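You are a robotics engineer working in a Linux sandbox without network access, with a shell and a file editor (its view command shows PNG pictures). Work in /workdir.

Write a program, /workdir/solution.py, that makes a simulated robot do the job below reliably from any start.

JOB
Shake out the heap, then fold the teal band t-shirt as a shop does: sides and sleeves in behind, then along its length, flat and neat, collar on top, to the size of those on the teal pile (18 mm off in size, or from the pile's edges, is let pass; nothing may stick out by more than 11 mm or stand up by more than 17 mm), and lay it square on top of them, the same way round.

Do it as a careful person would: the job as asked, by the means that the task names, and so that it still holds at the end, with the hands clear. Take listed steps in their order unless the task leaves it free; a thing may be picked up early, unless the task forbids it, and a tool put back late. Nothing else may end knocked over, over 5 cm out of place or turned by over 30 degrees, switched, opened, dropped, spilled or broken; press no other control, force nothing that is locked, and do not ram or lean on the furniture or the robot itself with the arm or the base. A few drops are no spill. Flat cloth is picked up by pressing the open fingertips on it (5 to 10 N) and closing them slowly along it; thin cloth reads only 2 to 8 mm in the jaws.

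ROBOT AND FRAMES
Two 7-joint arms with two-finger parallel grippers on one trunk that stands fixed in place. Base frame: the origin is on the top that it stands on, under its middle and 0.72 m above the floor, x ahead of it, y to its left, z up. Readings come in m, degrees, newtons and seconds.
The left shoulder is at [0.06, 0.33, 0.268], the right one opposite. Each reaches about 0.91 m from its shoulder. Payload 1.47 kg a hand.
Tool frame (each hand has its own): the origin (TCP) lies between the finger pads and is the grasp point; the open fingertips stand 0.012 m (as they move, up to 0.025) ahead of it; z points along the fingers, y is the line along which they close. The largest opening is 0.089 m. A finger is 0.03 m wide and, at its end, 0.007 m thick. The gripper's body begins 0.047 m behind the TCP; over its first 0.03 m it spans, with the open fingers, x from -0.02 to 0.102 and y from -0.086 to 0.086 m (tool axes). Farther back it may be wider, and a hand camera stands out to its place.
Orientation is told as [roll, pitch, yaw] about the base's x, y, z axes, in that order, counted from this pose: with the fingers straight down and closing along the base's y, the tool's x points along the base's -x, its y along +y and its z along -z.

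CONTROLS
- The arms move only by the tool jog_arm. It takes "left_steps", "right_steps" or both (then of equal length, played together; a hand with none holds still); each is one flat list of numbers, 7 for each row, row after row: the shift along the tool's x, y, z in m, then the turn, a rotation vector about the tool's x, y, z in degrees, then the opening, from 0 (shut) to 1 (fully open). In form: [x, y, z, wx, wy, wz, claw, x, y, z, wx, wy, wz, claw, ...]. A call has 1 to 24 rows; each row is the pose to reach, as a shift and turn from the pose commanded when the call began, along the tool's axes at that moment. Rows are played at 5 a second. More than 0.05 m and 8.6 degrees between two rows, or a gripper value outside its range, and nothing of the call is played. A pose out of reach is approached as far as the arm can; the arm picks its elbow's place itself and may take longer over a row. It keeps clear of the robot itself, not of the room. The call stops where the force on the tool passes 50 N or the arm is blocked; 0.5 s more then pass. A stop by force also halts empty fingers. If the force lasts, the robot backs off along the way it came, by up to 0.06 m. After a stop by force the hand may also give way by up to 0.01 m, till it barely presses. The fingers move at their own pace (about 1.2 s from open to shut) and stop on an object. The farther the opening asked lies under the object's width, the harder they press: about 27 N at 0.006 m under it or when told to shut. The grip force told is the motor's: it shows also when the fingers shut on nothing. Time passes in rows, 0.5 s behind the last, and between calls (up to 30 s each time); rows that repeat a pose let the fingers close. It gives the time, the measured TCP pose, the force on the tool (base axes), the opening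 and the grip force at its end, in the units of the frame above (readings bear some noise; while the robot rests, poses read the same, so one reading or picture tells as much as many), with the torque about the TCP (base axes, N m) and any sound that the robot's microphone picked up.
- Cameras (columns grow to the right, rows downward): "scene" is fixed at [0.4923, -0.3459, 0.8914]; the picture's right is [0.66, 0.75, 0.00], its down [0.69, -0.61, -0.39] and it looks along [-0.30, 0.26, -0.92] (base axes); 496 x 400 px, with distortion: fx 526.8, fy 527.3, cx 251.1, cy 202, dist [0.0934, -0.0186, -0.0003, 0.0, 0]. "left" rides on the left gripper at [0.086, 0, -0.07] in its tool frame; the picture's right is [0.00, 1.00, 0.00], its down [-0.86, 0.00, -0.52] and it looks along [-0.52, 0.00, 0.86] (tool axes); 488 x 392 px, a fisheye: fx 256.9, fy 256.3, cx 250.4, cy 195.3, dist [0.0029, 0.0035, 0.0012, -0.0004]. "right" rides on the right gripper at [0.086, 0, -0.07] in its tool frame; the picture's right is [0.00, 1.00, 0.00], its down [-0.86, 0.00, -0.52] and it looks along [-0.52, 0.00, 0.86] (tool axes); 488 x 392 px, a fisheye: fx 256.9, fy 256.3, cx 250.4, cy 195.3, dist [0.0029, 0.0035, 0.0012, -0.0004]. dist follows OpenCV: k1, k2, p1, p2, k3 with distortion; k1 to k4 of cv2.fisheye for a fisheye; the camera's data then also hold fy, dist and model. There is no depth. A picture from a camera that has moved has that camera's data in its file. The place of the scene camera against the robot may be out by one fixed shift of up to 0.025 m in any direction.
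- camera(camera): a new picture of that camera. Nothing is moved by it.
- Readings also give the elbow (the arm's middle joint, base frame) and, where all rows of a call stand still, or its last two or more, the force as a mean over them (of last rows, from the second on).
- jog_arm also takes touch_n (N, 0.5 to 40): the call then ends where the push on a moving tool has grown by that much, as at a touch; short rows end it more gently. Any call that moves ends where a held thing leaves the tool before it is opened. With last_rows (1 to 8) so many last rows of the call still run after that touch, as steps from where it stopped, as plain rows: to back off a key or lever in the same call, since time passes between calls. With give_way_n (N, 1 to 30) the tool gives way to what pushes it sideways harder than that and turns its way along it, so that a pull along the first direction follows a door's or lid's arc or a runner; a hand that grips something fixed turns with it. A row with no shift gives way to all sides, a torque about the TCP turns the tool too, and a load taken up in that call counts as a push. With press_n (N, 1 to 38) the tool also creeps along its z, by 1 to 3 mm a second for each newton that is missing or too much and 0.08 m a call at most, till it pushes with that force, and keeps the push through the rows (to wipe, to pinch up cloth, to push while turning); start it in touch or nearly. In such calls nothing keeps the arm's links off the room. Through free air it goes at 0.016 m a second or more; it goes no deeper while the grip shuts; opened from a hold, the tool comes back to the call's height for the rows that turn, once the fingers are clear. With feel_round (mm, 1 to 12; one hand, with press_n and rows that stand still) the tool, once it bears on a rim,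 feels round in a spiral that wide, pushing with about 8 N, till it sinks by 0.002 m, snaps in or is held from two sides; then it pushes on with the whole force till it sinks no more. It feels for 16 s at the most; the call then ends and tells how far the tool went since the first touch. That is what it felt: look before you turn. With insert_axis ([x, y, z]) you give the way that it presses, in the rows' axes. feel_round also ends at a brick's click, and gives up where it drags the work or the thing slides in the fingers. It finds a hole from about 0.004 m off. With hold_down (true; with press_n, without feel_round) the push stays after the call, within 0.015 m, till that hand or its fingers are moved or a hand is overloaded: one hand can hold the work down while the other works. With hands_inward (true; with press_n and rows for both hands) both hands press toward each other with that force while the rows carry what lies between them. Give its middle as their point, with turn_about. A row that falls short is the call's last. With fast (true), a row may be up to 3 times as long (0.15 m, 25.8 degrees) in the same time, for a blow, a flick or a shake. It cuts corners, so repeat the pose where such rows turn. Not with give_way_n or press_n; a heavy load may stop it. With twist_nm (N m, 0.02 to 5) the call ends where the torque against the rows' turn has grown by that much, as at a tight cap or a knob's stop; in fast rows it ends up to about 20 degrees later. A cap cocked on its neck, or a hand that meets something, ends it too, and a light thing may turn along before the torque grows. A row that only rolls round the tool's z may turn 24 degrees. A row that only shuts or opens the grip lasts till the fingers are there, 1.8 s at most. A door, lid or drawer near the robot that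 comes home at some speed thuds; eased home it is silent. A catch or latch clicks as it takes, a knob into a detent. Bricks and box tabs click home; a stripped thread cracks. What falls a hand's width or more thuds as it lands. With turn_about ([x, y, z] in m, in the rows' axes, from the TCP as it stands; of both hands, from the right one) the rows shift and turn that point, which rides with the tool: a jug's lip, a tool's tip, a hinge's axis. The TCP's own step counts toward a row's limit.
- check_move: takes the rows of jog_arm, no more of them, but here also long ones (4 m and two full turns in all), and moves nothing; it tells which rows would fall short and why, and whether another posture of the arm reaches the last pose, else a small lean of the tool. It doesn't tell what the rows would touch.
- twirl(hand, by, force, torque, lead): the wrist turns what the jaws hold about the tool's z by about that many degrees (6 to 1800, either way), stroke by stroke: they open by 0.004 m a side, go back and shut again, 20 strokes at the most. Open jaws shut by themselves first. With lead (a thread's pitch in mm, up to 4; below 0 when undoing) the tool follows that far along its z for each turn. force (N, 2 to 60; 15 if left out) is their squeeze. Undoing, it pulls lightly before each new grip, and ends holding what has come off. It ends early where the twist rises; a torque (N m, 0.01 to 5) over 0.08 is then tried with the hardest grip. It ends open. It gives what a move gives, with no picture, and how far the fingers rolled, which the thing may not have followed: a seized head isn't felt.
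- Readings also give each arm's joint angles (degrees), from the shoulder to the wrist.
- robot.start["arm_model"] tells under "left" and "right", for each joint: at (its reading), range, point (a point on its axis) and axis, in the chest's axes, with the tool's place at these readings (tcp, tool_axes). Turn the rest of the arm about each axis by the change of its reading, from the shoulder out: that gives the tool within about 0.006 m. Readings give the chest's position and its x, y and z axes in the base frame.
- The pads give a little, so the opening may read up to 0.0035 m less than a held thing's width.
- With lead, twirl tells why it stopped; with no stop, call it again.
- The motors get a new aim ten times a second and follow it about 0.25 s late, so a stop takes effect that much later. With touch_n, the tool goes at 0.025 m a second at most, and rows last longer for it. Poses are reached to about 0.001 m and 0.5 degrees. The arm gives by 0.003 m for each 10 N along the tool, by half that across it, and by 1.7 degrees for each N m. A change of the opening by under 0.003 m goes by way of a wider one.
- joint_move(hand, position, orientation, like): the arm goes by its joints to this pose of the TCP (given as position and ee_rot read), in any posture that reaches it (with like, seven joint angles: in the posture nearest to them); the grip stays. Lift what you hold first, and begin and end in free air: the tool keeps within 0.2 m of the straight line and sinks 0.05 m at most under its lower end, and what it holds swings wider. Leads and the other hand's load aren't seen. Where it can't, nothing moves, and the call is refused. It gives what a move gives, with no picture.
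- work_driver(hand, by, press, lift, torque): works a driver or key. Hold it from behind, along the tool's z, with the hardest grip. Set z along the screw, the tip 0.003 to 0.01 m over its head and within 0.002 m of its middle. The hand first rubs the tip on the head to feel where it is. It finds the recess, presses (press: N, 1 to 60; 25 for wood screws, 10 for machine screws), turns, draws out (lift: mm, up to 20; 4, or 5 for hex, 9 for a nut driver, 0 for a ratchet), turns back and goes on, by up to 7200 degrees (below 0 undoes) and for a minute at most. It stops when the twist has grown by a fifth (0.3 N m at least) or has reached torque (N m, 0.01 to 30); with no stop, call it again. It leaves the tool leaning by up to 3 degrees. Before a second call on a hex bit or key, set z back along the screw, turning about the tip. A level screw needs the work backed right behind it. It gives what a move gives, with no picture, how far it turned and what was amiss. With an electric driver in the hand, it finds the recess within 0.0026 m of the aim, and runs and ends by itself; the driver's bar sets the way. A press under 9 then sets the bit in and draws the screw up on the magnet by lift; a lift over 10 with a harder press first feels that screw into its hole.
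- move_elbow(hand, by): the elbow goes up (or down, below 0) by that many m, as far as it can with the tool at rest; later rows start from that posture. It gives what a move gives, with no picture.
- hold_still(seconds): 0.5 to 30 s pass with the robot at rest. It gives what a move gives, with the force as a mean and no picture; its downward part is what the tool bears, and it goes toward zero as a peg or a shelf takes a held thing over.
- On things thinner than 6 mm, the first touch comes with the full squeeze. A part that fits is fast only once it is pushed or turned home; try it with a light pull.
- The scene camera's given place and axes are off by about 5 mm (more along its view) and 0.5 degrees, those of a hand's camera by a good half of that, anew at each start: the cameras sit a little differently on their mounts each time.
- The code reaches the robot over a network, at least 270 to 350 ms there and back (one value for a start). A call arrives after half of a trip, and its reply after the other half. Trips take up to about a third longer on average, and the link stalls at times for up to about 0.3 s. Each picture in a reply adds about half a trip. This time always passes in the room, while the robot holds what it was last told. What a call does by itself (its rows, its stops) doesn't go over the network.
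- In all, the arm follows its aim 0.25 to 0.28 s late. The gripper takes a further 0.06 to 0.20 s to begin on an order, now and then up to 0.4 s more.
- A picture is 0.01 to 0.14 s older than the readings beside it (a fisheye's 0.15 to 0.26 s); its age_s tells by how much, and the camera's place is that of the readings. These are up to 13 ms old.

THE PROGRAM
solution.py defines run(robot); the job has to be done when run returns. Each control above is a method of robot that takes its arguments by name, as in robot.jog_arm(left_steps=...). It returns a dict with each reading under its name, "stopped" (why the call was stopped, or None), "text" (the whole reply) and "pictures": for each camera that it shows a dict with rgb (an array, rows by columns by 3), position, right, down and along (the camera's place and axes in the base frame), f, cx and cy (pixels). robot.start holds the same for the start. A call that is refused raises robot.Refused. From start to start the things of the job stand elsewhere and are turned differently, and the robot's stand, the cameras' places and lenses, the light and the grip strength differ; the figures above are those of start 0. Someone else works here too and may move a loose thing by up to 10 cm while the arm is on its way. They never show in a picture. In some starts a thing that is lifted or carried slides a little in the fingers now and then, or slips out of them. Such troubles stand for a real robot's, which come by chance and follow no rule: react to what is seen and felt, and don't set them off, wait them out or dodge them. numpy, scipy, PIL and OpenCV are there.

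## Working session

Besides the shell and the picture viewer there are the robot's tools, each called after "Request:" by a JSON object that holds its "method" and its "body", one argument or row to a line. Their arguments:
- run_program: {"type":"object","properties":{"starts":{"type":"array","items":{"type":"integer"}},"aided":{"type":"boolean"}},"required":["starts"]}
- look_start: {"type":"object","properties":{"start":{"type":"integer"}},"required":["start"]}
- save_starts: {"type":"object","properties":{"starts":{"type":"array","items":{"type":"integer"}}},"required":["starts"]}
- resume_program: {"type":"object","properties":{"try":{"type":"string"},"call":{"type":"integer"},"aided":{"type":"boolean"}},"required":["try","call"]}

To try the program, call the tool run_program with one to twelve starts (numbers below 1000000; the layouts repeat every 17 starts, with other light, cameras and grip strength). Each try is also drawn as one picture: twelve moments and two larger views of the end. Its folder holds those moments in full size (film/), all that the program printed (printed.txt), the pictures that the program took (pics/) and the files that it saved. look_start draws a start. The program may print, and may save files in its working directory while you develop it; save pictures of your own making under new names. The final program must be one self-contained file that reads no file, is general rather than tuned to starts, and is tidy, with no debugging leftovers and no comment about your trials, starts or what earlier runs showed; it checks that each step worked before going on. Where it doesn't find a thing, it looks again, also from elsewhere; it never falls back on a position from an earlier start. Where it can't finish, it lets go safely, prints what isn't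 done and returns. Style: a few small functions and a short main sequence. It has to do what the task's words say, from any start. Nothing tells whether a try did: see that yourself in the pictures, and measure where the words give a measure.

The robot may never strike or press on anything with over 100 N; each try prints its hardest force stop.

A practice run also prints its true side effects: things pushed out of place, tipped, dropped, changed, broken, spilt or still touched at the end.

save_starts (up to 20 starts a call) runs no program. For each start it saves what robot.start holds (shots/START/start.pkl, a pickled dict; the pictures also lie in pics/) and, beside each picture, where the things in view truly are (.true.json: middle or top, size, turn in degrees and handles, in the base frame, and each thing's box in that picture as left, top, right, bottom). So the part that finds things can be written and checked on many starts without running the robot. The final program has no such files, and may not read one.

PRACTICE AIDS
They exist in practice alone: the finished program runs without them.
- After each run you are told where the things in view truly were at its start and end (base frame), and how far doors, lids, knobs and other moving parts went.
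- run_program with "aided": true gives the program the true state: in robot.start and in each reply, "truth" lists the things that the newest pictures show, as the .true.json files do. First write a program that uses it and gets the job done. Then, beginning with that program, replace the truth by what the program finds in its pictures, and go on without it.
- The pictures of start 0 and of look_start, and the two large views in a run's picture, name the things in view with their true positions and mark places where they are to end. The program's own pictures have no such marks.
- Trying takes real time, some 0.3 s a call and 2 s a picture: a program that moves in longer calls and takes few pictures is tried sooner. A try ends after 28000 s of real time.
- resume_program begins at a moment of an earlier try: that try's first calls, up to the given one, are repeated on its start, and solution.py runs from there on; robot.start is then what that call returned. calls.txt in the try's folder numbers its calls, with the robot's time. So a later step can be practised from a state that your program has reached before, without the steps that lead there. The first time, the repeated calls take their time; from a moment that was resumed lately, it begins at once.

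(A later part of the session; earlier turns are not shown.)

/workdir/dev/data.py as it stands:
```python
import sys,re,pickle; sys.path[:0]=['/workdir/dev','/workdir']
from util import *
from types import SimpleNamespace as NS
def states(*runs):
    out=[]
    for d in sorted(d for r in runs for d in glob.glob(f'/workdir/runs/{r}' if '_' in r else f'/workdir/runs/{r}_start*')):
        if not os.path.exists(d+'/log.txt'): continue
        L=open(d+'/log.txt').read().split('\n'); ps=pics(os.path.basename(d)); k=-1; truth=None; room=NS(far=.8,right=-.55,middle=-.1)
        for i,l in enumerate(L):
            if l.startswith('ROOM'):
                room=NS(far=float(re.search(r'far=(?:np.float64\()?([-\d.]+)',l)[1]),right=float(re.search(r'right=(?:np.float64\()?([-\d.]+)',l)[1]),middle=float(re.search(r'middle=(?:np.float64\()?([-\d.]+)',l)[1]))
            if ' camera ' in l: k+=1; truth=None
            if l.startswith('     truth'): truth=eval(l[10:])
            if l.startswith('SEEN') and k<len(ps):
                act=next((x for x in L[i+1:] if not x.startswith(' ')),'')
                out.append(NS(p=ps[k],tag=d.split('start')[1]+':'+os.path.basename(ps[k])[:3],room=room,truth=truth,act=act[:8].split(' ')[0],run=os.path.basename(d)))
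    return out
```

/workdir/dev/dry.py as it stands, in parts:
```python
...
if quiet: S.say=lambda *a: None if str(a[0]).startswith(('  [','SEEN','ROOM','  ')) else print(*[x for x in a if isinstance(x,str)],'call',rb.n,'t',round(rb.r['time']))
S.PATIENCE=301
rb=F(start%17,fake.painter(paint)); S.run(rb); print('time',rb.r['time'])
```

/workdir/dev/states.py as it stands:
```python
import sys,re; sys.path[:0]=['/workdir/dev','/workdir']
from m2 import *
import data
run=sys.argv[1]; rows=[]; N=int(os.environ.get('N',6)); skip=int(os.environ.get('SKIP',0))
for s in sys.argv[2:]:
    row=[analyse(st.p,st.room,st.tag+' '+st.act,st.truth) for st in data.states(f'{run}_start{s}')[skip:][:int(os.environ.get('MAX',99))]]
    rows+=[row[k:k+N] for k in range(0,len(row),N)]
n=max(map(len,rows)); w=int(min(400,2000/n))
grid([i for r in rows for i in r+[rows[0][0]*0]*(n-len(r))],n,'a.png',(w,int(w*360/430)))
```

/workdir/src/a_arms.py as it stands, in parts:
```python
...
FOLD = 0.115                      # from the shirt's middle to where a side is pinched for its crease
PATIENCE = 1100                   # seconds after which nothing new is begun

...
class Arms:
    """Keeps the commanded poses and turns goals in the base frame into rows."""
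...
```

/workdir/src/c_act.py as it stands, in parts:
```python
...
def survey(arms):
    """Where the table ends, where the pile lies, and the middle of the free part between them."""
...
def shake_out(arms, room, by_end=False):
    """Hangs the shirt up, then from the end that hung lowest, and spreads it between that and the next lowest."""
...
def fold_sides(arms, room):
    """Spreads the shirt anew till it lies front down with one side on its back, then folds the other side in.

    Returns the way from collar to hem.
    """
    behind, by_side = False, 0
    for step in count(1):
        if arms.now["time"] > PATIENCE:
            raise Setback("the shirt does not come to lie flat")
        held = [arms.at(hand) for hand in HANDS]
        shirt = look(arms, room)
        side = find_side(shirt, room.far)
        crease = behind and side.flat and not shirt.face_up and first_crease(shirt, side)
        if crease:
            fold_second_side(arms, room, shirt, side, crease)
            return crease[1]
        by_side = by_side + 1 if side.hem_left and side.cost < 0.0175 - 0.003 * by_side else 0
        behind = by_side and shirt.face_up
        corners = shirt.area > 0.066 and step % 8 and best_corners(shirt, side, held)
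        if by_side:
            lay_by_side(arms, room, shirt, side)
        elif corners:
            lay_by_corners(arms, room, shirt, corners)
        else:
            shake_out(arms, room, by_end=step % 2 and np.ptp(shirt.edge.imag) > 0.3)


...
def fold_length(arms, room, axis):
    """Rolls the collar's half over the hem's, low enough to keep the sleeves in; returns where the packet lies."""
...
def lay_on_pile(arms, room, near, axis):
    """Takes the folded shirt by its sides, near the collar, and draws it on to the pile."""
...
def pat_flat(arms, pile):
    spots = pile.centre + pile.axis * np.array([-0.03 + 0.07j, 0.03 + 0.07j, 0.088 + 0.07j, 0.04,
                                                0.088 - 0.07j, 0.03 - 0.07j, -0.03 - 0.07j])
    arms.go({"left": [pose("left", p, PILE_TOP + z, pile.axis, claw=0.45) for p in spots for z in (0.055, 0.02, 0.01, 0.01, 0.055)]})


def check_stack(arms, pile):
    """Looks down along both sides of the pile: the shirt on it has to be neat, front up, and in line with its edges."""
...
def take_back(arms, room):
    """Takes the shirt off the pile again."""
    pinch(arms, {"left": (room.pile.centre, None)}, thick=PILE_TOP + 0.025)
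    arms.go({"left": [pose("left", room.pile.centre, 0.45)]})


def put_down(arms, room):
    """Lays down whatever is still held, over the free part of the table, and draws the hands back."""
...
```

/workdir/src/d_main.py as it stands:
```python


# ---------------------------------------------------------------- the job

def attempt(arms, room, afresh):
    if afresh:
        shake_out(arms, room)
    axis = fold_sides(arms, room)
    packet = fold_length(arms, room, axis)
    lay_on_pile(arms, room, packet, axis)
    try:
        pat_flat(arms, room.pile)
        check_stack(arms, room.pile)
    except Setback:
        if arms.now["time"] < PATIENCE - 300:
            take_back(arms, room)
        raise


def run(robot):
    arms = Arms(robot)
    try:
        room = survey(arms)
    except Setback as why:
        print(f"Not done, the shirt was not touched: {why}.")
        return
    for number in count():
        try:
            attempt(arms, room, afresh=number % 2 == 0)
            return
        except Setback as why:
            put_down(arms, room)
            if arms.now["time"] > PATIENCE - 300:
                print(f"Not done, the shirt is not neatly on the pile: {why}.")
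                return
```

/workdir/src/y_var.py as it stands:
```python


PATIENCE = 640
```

```bash
cd /workdir && python3 - <<'EOF'
import re
p='src/a_arms.py'; s=open(p).read()
s=s.replace('PATIENCE = 1100                   # seconds after which nothing new is begun','LAST_ATTEMPT, LAST_SPREAD = 800, 1100     # seconds after which these are not begun any more')
open(p,'w').write(s)
p='src/c_act.py'; s=open(p).read()
s=s.replace('> PATIENCE:','> LAST_SPREAD:'); open(p,'w').write(s)
p='src/d_main.py'; s=open(p).read()
a=s.index('def attempt')
s=s[:a]+'''def attempt(arms, room, afresh):
    if afresh:
        shake_out(arms, room)
    axis = fold_sides(arms, room)
    packet = fold_length(arms, room, axis)
    lay_on_pile(arms, room, packet, axis)
    try:
        pat_flat(arms, room.pile)
        check_stack(arms, room.pile)
    except Setback:
        if arms.now["time"] < LAST_ATTEMPT:
            take_back(arms, room)
        raise


def run(robot):
    arms = Arms(robot)
    try:
        room = survey(arms)
    except Setback as why:
        print(f"Not done, the shirt was not touched: {why}.")
        return
    for number in count():
        try:
            attempt(arms, room, afresh=number % 2 == 0)
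            return
        except Setback as why:
            late = arms.now["time"] > LAST_ATTEMPT
            put_down(arms, room)
            if late:
                print(f"Not done, the shirt is not neatly on the pile: {why}.")
                return
'''
open(p,'w').write(s)
open('src/y_var.py','w').write('\n\nLAST_ATTEMPT, LAST_SPREAD = 300, 420\n')
EOF
sed -i 's/S.PATIENCE=301/S.LAST_ATTEMPT=1/' dev/dry.py; sh dev/build.sh; python3 dev/dry.py 1 | tail -3
```

```text
STACK beyond 0.0003 fill 1.010 call 80 t 218
DONE call 80 t 218
time 218.2
```

Request:
{"method": "run_program", "body": {
  "starts": [51,52,53,55,56,57,58,59,61,62,63,67],
  "aided": true
}}

```text
start 51: the program ran to its end; ended at 320 s after 115 calls; force stops 0; side effects: none; picture: runs/023_start51/film.png
truly, at the start (base frame, m): teal band t-shirt middle [0.406, -0.232, 0.035], its own corners (two of the hem, then the upper outer ends) [[0.325, -0.228, 0.002], [0.401, -0.209, 0.001], [0.423, -0.33, 0.001], [0.344, -0.16, 0.003]], the middle of its top edge [0.498, -0.283, 0.002], 17% lying open
truly, at the end (base frame, m): teal band t-shirt middle [0.347, -0.148, 0.005], its own corners (two of the hem, then the upper outer ends) [[0.564, 0.007, -0.031], [0.568, -0.328, -0.013], [0.244, -0.37, 0.001], [0.225, 0.092, 0.015]], the middle of its top edge [0.307, -0.124, 0.006], 69% lying open; folded teal t-shirt middle [0.367, 0.267, 0.031], turned 93.0 degrees; folded teal t-shirt middle [0.368, 0.262, 0.01], turned 91.0 degrees
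truly, parts that move: office chair seat turns from 0 (shut) to 90 (open) degrees: 0 at the start, 0 to 0 on the way, 0 at the end
Not done, the shirt is not neatly on the pile: the fingers took no cloth.

start 52: the program ran to its end; ended at 320 s after 125 calls; force stops 0; side effects: none; picture: runs/023_start52/film.png
truly, at the start (base frame, m): teal band t-shirt middle [0.527, -0.137, 0.035], its own corners (two of the hem, then the upper outer ends) [[0.448, -0.117, 0.002], [0.527, -0.114, 0.001], [0.523, -0.237, 0.001], [0.482, -0.054, 0.003]], the middle of its top edge [0.607, -0.206, 0.002], 17% lying open; folded teal t-shirt middle [0.412, 0.301, 0.031], turned 95.0 degrees; folded teal t-shirt middle [0.411, 0.294, 0.01], turned 93.0 degrees
truly, at the end (base frame, m): teal band t-shirt middle [0.367, -0.143, 0.005], its own corners (two of the hem, then the upper outer ends) [[0.575, -0.335, 0.003], [0.598, 0.009, 0.012], [0.297, 0.124, 0.001], [0.246, -0.355, 0.006]], the middle of its top edge [0.373, -0.141, 0.006], 70% lying open; folded teal t-shirt middle [0.412, 0.301, 0.031], turned 95.0 degrees; folded teal t-shirt middle [0.411, 0.294, 0.01], turned 93.0 degrees
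truly, parts that move: office chair seat turns from 0 (shut) to 90 (open) degrees: 0 at the start, 0 to 0 on the way, 0 at the end
Not done, the shirt is not neatly on the pile: the fingers took no cloth.

start 53: the program ran to its end; ended at 454 s after 153 calls; force stops 0; side effects: none; picture: runs/023_start53/film.png
truly, at the start (base frame, m): teal band t-shirt middle [0.47, -0.147, 0.035], its own corners (two of the hem, then the upper outer ends) [[0.39, -0.135, 0.002], [0.467, -0.124, 0.001], [0.476, -0.247, 0.001], [0.417, -0.068, 0.003]], the middle of its top edge [0.557, -0.208, 0.002], 17% lying open; folded teal t-shirt middle [0.371, 0.262, 0.031], turned 76.0 degrees; folded teal t-shirt middle [0.373, 0.262, 0.01], turned 74.0 degrees
truly, at the end (base frame, m): teal band t-shirt middle [0.393, 0.246, 0.053], its own corners (two of the hem, then the upper outer ends) [[0.247, 0.229, 0.049], [0.267, 0.341, 0.051], [0.436, 0.21, 0.051], [0.405, 0.276, 0.056]], the middle of its top edge [0.302, 0.274, 0.047], 30% lying open; folded teal t-shirt middle [0.371, 0.262, 0.031], turned 76.0 degrees; folded teal t-shirt middle [0.373, 0.262, 0.01], turned 74.0 degrees
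truly, parts that move: office chair seat turns from 0 (shut) to 90 (open) degrees: 0 at the start, 0 to 0 on the way, 0 at the end
Not done, the shirt is not neatly on the pile: the shirt does not lie square on the pile.

start 55: the program ran to its end; ended at 330 s after 113 calls; force stops 0; side effects: none; picture: runs/023_start55/film.png
truly, at the start (base frame, m): teal band t-shirt middle [0.409, -0.328, 0.035], its own corners (two of the hem, then the upper outer ends) [[0.338, -0.291, 0.002], [0.414, -0.306, 0.001], [0.383, -0.425, 0.001], [0.384, -0.237, 0.003]], the middle of its top edge [0.472, -0.414, 0.002], 17% lying open; folded teal t-shirt middle [0.358, 0.209, 0.031], turned 105.0 degrees; folded teal t-shirt middle [0.359, 0.2, 0.01], turned 102.0 degrees
truly, at the end (base frame, m): teal band t-shirt middle [0.347, -0.216, 0.005], its own corners (two of the hem, then the upper outer ends) [[0.58, -0.058, 0.014], [0.572, -0.404, 0.009], [0.236, -0.466, 0.007], [0.239, 0.043, 0.003]], the middle of its top edge [0.328, -0.21, 0.006], 75% lying open; folded teal t-shirt middle [0.358, 0.209, 0.031], turned 105.0 degrees; yellow jack plug middle [0.292, 0.44, 0.007], turned 180.0 degrees; green jack plug middle [0.325, 0.44, 0.007], turned -180.0 degrees; yellow jack plug middle [0.258, 0.44, 0.007], turned -180.0 degrees; folded teal t-shirt middle [0.359, 0.2, 0.01], turned 102.0 degrees; green jack plug middle [0.359, 0.44, 0.007], turned 180.0 degrees; red jack plug middle [0.392, 0.44, 0.007], turned -180.0 degrees
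Not done, the shirt is not neatly on the pile: the fingers took no cloth.

start 56: the program ran to its end; ended at 326 s after 125 calls; force stops 0; side effects: none; picture: runs/023_start56/film.png
truly, at the start (base frame, m): teal band t-shirt middle [0.525, -0.114, 0.035], its own corners (two of the hem, then the upper outer ends) [[0.448, -0.09, 0.002], [0.526, -0.091, 0.001], [0.516, -0.214, 0.001], [0.485, -0.029, 0.003]], the middle of its top edge [0.601, -0.188, 0.002], 17% lying open; folded teal t-shirt middle [0.417, 0.356, 0.031], turned 111.0 degrees; folded teal t-shirt middle [0.419, 0.35, 0.01], turned 108.0 degrees
truly, at the end (base frame, m): teal band t-shirt middle [0.378, -0.133, 0.005], its own corners (two of the hem, then the upper outer ends) [[0.564, -0.347, 0.003], [0.622, -0.004, 0.012], [0.317, 0.134, 0.006], [0.252, -0.327, 0.004]], the middle of its top edge [0.388, -0.125, 0.006], 70% lying open; folded teal t-shirt middle [0.417, 0.356, 0.031], turned 111.0 degrees; folded teal t-shirt middle [0.419, 0.35, 0.01], turned 108.0 degrees
truly, parts that move: office chair seat turns from 0 (shut) to 90 (open) degrees: 0 at the start, 0 to 0 on the way, 0 at the end
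Not done, the shirt is not neatly on the pile: the fingers took no cloth.

start 57: the program ran to its end; ended at 334 s after 107 calls; force stops 0; side effects: none; picture: runs/023_start57/film.png
truly, at the start (base frame, m): teal band t-shirt middle [0.498, -0.132, 0.035], its own corners (two of the hem, then the upper outer ends) [[0.417, -0.136, 0.002], [0.491, -0.11, 0.001], [0.524, -0.229, 0.001], [0.43, -0.065, 0.003]], the middle of its top edge [0.595, -0.175, 0.002], 17% lying open; folded teal t-shirt middle [0.423, 0.336, 0.031], turned 74.0 degrees; folded teal t-shirt middle [0.425, 0.334, 0.01], turned 71.0 degrees
truly, at the end (base frame, m): teal band t-shirt middle [0.462, 0.333, 0.053], its own corners (two of the hem, then the upper outer ends) [[0.309, 0.317, 0.049], [0.337, 0.443, 0.052], [0.491, 0.316, 0.046], [0.486, 0.318, 0.059]], the middle of its top edge [0.381, 0.333, 0.047], 32% lying open; folded teal t-shirt middle [0.423, 0.337, 0.031], turned 74.0 degrees; folded teal t-shirt middle [0.425, 0.335, 0.01], turned 72.0 degrees
truly, parts that move: office chair seat turns from 0 (shut) to 90 (open) degrees: 0 at the start, 0 to 0 on the way, 0 at the end

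start 58: the program ran to its end; ended at 347 s after 113 calls; force stops 0; side effects: none; picture: runs/023_start58/film.png
truly, at the start (base frame, m): teal band t-shirt middle [0.576, -0.214, 0.035], its own corners (two of the hem, then the upper outer ends) [[0.497, -0.199, 0.002], [0.575, -0.191, 0.001], [0.579, -0.314, 0.001], [0.526, -0.134, 0.003]], the middle of its top edge [0.661, -0.279, 0.002], 17% lying open; folded teal t-shirt middle [0.455, 0.291, 0.031], turned 80.0 degrees; folded teal t-shirt middle [0.457, 0.294, 0.01], turned 78.0 degrees
truly, at the end (base frame, m): teal band t-shirt middle [0.329, -0.135, 0.007], its own corners (two of the hem, then the upper outer ends) [[0.244, 0.111, 0.008], [0.321, 0.111, 0.018], [0.302, -0.259, 0.019], [0.401, -0.249, 0.006]], the middle of its top edge [0.363, -0.35, 0.002], 52% lying open; folded teal t-shirt middle [0.455, 0.291, 0.031], turned 80.0 degrees; folded teal t-shirt middle [0.457, 0.294, 0.01], turned 78.0 degrees
Not done, the shirt is not neatly on the pile: the fingers took no cloth.

start 59: the program ran to its end; ended at 343 s after 123 calls; force stops 0; side effects: none; picture: runs/023_start59/film.png
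truly, at the start (base frame, m): teal band t-shirt middle [0.505, -0.209, 0.035], its own corners (two of the hem, then the upper outer ends) [[0.425, -0.195, 0.002], [0.503, -0.186, 0.001], [0.509, -0.309, 0.001], [0.454, -0.129, 0.003]], the middle of its top edge [0.59, -0.272, 0.002], 17% lying open; folded teal t-shirt middle [0.441, 0.348, 0.031], turned 82.0 degrees; folded teal t-shirt middle [0.444, 0.352, 0.01], turned 79.0 degrees
truly, at the end (base frame, m): teal band t-shirt middle [0.364, -0.123, 0.006], its own corners (two of the hem, then the upper outer ends) [[0.58, -0.316, 0.002], [0.598, 0.029, 0.01], [0.278, 0.139, 0.006], [0.221, -0.356, 0.014]], the middle of its top edge [0.341, -0.132, 0.006], 72% lying open; folded teal t-shirt middle [0.441, 0.348, 0.031], turned 82.0 degrees; folded teal t-shirt middle [0.444, 0.352, 0.01], turned 79.0 degrees
truly, parts that move: office chair seat turns from 0 (shut) to 90 (open) degrees: 0 at the start, 0 to 0 on the way, 0 at the end
Not done, the shirt is not neatly on the pile: the fingers took no cloth.

start 61: the program ran to its end; ended at 453 s after 147 calls; force stops 0; side effects: none; picture: runs/023_start61/film.png
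truly, at the start (base frame, m): teal band t-shirt middle [0.608, -0.146, 0.035], its own corners (two of the hem, then the upper outer ends) [[0.527, -0.15, 0.002], [0.601, -0.124, 0.001], [0.634, -0.243, 0.001], [0.54, -0.079, 0.003]], the middle of its top edge [0.705, -0.189, 0.002], 17% lying open
truly, at the end (base frame, m): teal band t-shirt middle [0.43, -0.17, 0.006], its own corners (two of the hem, then the upper outer ends) [[0.25, 0.047, 0.004], [0.54, 0.082, 0.002], [0.672, -0.186, 0.002], [0.255, -0.363, 0.029]], the middle of its top edge [0.48, -0.375, 0.002], 88% lying open
truly, parts that move: office chair seat turns from 0 (shut) to 90 (open) degrees: 0 at the start, 0 to 0 on the way, 0 at the end
Not done, the shirt is not neatly on the pile: the shirt does not come to lie flat.

start 62: the program ran to its end; ended at 335 s after 113 calls; force stops 0; side effects: none; picture: runs/023_start62/film.png
truly, at the start (base frame, m): teal band t-shirt middle [0.419, -0.175, 0.035], its own corners (two of the hem, then the upper outer ends) [[0.338, -0.171, 0.002], [0.414, -0.152, 0.001], [0.436, -0.273, 0.001], [0.357, -0.103, 0.003]], the middle of its top edge [0.512, -0.226, 0.002], 17% lying open
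truly, at the end (base frame, m): teal band t-shirt middle [0.364, -0.158, 0.002], its own corners (two of the hem, then the upper outer ends) [[0.566, -0.019, -0.063], [0.564, -0.358, -0.022], [0.236, -0.39, 0.004], [0.266, 0.119, 0.011]], the middle of its top edge [0.337, -0.14, 0.006], 70% lying open; folded teal t-shirt middle [0.317, 0.296, 0.031], turned 74.0 degrees; folded teal t-shirt middle [0.319, 0.294, 0.01], turned 72.0 degrees
truly, parts that move: office chair seat turns from 0 (shut) to 90 (open) degrees: 0 at the start, 0 to 0 on the way, 0 at the end
Not done, the shirt is not neatly on the pile: the fingers took no cloth.

start 63: the program ran to its end; ended at 431 s after 148 calls; force stops 0; side effects: none; picture: runs/023_start63/film.png
truly, at the start (base frame, m): teal band t-shirt middle [0.43, -0.184, 0.035], its own corners (two of the hem, then the upper outer ends) [[0.35, -0.19, 0.002], [0.423, -0.162, 0.001], [0.46, -0.279, 0.001], [0.361, -0.119, 0.003]], the middle of its top edge [0.529, -0.223, 0.002], 17% lying open; folded teal t-shirt middle [0.345, 0.251, 0.031], turned 99.0 degrees; folded teal t-shirt middle [0.345, 0.242, 0.01], turned 96.0 degrees
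truly, at the end (base frame, m): teal band t-shirt middle [0.384, -0.104, 0.0], its own corners (two of the hem, then the upper outer ends) [[0.219, -0.33, 0.009], [0.486, -0.365, 0.018], [0.561, -0.051, -0.099], [0.226, 0.062, 0.038]], the middle of its top edge [0.427, 0.11, 0.002], 83% lying open; folded teal t-shirt middle [0.345, 0.251, 0.031], turned 99.0 degrees; folded teal t-shirt middle [0.345, 0.242, 0.01], turned 96.0 degrees
truly, parts that move: office chair seat turns from 0 (shut) to 90 (open) degrees: 0 at the start, 0 to 0 on the way, 0 at the end
Not done, the shirt is not neatly on the pile: the fingers took no cloth.

start 67: the program ran to its end; ended at 473 s after 150 calls; force stops 0; side effects: none; picture: runs/023_start67/film.png
truly, at the start (base frame, m): teal band t-shirt middle [0.338, -0.304, 0.035], its own corners (two of the hem, then the upper outer ends) [[0.266, -0.268, 0.002], [0.343, -0.281, 0.001], [0.314, -0.401, 0.001], [0.312, -0.213, 0.003]], the middle of its top edge [0.402, -0.389, 0.002], 17% lying open; folded teal t-shirt middle [0.319, 0.206, 0.031], turned 75.0 degrees; folded teal t-shirt middle [0.321, 0.204, 0.01], turned 72.0 degrees
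truly, at the end (base frame, m): teal band t-shirt middle [0.296, -0.226, 0.007], its own corners (two of the hem, then the upper outer ends) [[0.214, 0.019, 0.014], [0.291, 0.031, 0.015], [0.331, -0.347, 0.017], [0.352, -0.348, 0.007]], the middle of its top edge [0.341, -0.442, 0.002], 53% lying open; folded teal t-shirt middle [0.319, 0.206, 0.031], turned 75.0 degrees; folded teal t-shirt middle [0.321, 0.204, 0.01], turned 72.0 degrees
truly, parts that move: office chair seat turns from 0 (shut) to 90 (open) degrees: 0 at the start, 0 to 0 on the way, 0 at the end
Not done, the shirt is not neatly on the pile: the fingers took no cloth.
```

```bash
cd /workdir; cat dev/acts.py; for s in 51 52 53 55 56 57 58 59 61 62 63 67; do echo -n "$s: "; awk '/t=[0-9]/{match($0,/t=[0-9]+/); t=substr($0,RSTART+2,RLENGTH-2)} /^(SHAKE|ENDSHAKE|SIDE|CORNERS|FOLD|STRIP|PACKET|PAT|STACK|DONE|TAKEBACK)/{printf "%s@%s ", $1, t} /^SETBACK/{printf "[%s] ", substr($0,9,40)}' runs/023_start$s/log.txt; echo; done; cd dev; N=7 python3 states.py 023 51 52 55 56 59 62
```

```text
import sys,re,glob
for d in sorted(glob.glob(f'/workdir/runs/{sys.argv[1]}_start*'),key=lambda s:int(s.split('start')[1])):
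    out=[];t=0;n=0
    for l in open(d+'/log.txt'):
        m=re.search(r't=(\d+\.\d) #(\d+)',l)
        if m: t=float(m[1]);n=int(m[2])
        if re.match('SHAKE|SIDE|CORNERS|TUCK|STRIP|PACKET|SETBACK|[A-Z]{3,}',l) and not l.startswith(('SEEN','ROOM')):
            w=l.split()[0]; out.append(f'{w}@{n}'+('('+l[8:60].strip()+')' if w=='SETBACK' else ''))
    print(d.split('/')[-1],' '.join(out))
51: SHAKE@12 [the shirt hangs too short] ENDSHAKE@99 CORNERS@191 CORNERS@225 [the fingers took no cloth] SHAKE@256 [the fingers took no cloth] CORNERS@289 [the fingers took no cloth] 
52: SHAKE@11 CORNERS@101 [the fingers took no cloth] CORNERS@134 [the fingers took no cloth] SHAKE@164 [the fingers took no cloth] CORNERS@197 [the fingers took no cloth] SHAKE@225 [the fingers took no cloth] CORNERS@258 [the fingers took no cloth] SHAKE@289 [the fingers took no cloth] 
53: SHAKE@11 CORNERS@100 SIDE@135 SIDE@173 FOLD@205 STRIP@223 [the fingers took no cloth] CORNERS@252 SIDE@285 SIDE@319 FOLD@357 STRIP@375 PACKET@394 PAT@426 STACK@442 [the shirt does not lie square on the pil] 
55: SHAKE@13 ENDSHAKE@103 CORNERS@197 CORNERS@233 [the fingers took no cloth] CORNERS@272 [the fingers took no cloth] SHAKE@299 [the fingers took no cloth] 
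56: SHAKE@13 CORNERS@102 [the fingers took no cloth] CORNERS@140 [the fingers took no cloth] SHAKE@171 [the fingers took no cloth] CORNERS@203 [the fingers took no cloth] SHAKE@233 [the fingers took no cloth] CORNERS@265 [the fingers took no cloth] SHAKE@296 [the fingers took no cloth] 
57: SHAKE@12 CORNERS@108 CORNERS@143 CORNERS@179 SIDE@214 FOLD@246 STRIP@263 PACKET@283 PAT@316 STACK@333 DONE@333 
58: SHAKE@11 ENDSHAKE@101 SIDE@192 SIDE@228 SIDE@263 FOLD@297 STRIP@315 [the fingers took no cloth] 
59: SHAKE@13 CORNERS@108 CORNERS@145 [the fingers took no cloth] CORNERS@181 [the fingers took no cloth] SHAKE@211 [the fingers took no cloth] CORNERS@247 [the fingers took no cloth] SHAKE@276 [the fingers took no cloth] CORNERS@309 [the fingers took no cloth] 
61: SHAKE@11 ENDSHAKE@107 SIDE@194 SIDE@230 FOLD@266 STRIP@284 [the fingers took no cloth] ENDSHAKE@317 CORNERS@409 [the shirt does not come to lie flat] 
62: SHAKE@12 ENDSHAKE@103 CORNERS@196 CORNERS@233 [the fingers took no cloth] CORNERS@269 [the fingers took no cloth] SHAKE@301 [the fingers took no cloth] 
63: SHAKE@12 ENDSHAKE@102 CORNERS@188 CORNERS@223 CORNERS@260 CORNERS@297 CORNERS@328 CORNERS@362 SHAKE@401 [the fingers took no cloth] 
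67: SHAKE@13 CORNERS@108 CORNERS@148 [the left hand fell short] CORNERS@169 CORNERS@206 CORNERS@242 CORNERS@276 SIDE@312 SIDE@344 SIDE@375 FOLD@419 STRIP@443 [the fingers took no cloth] 
```

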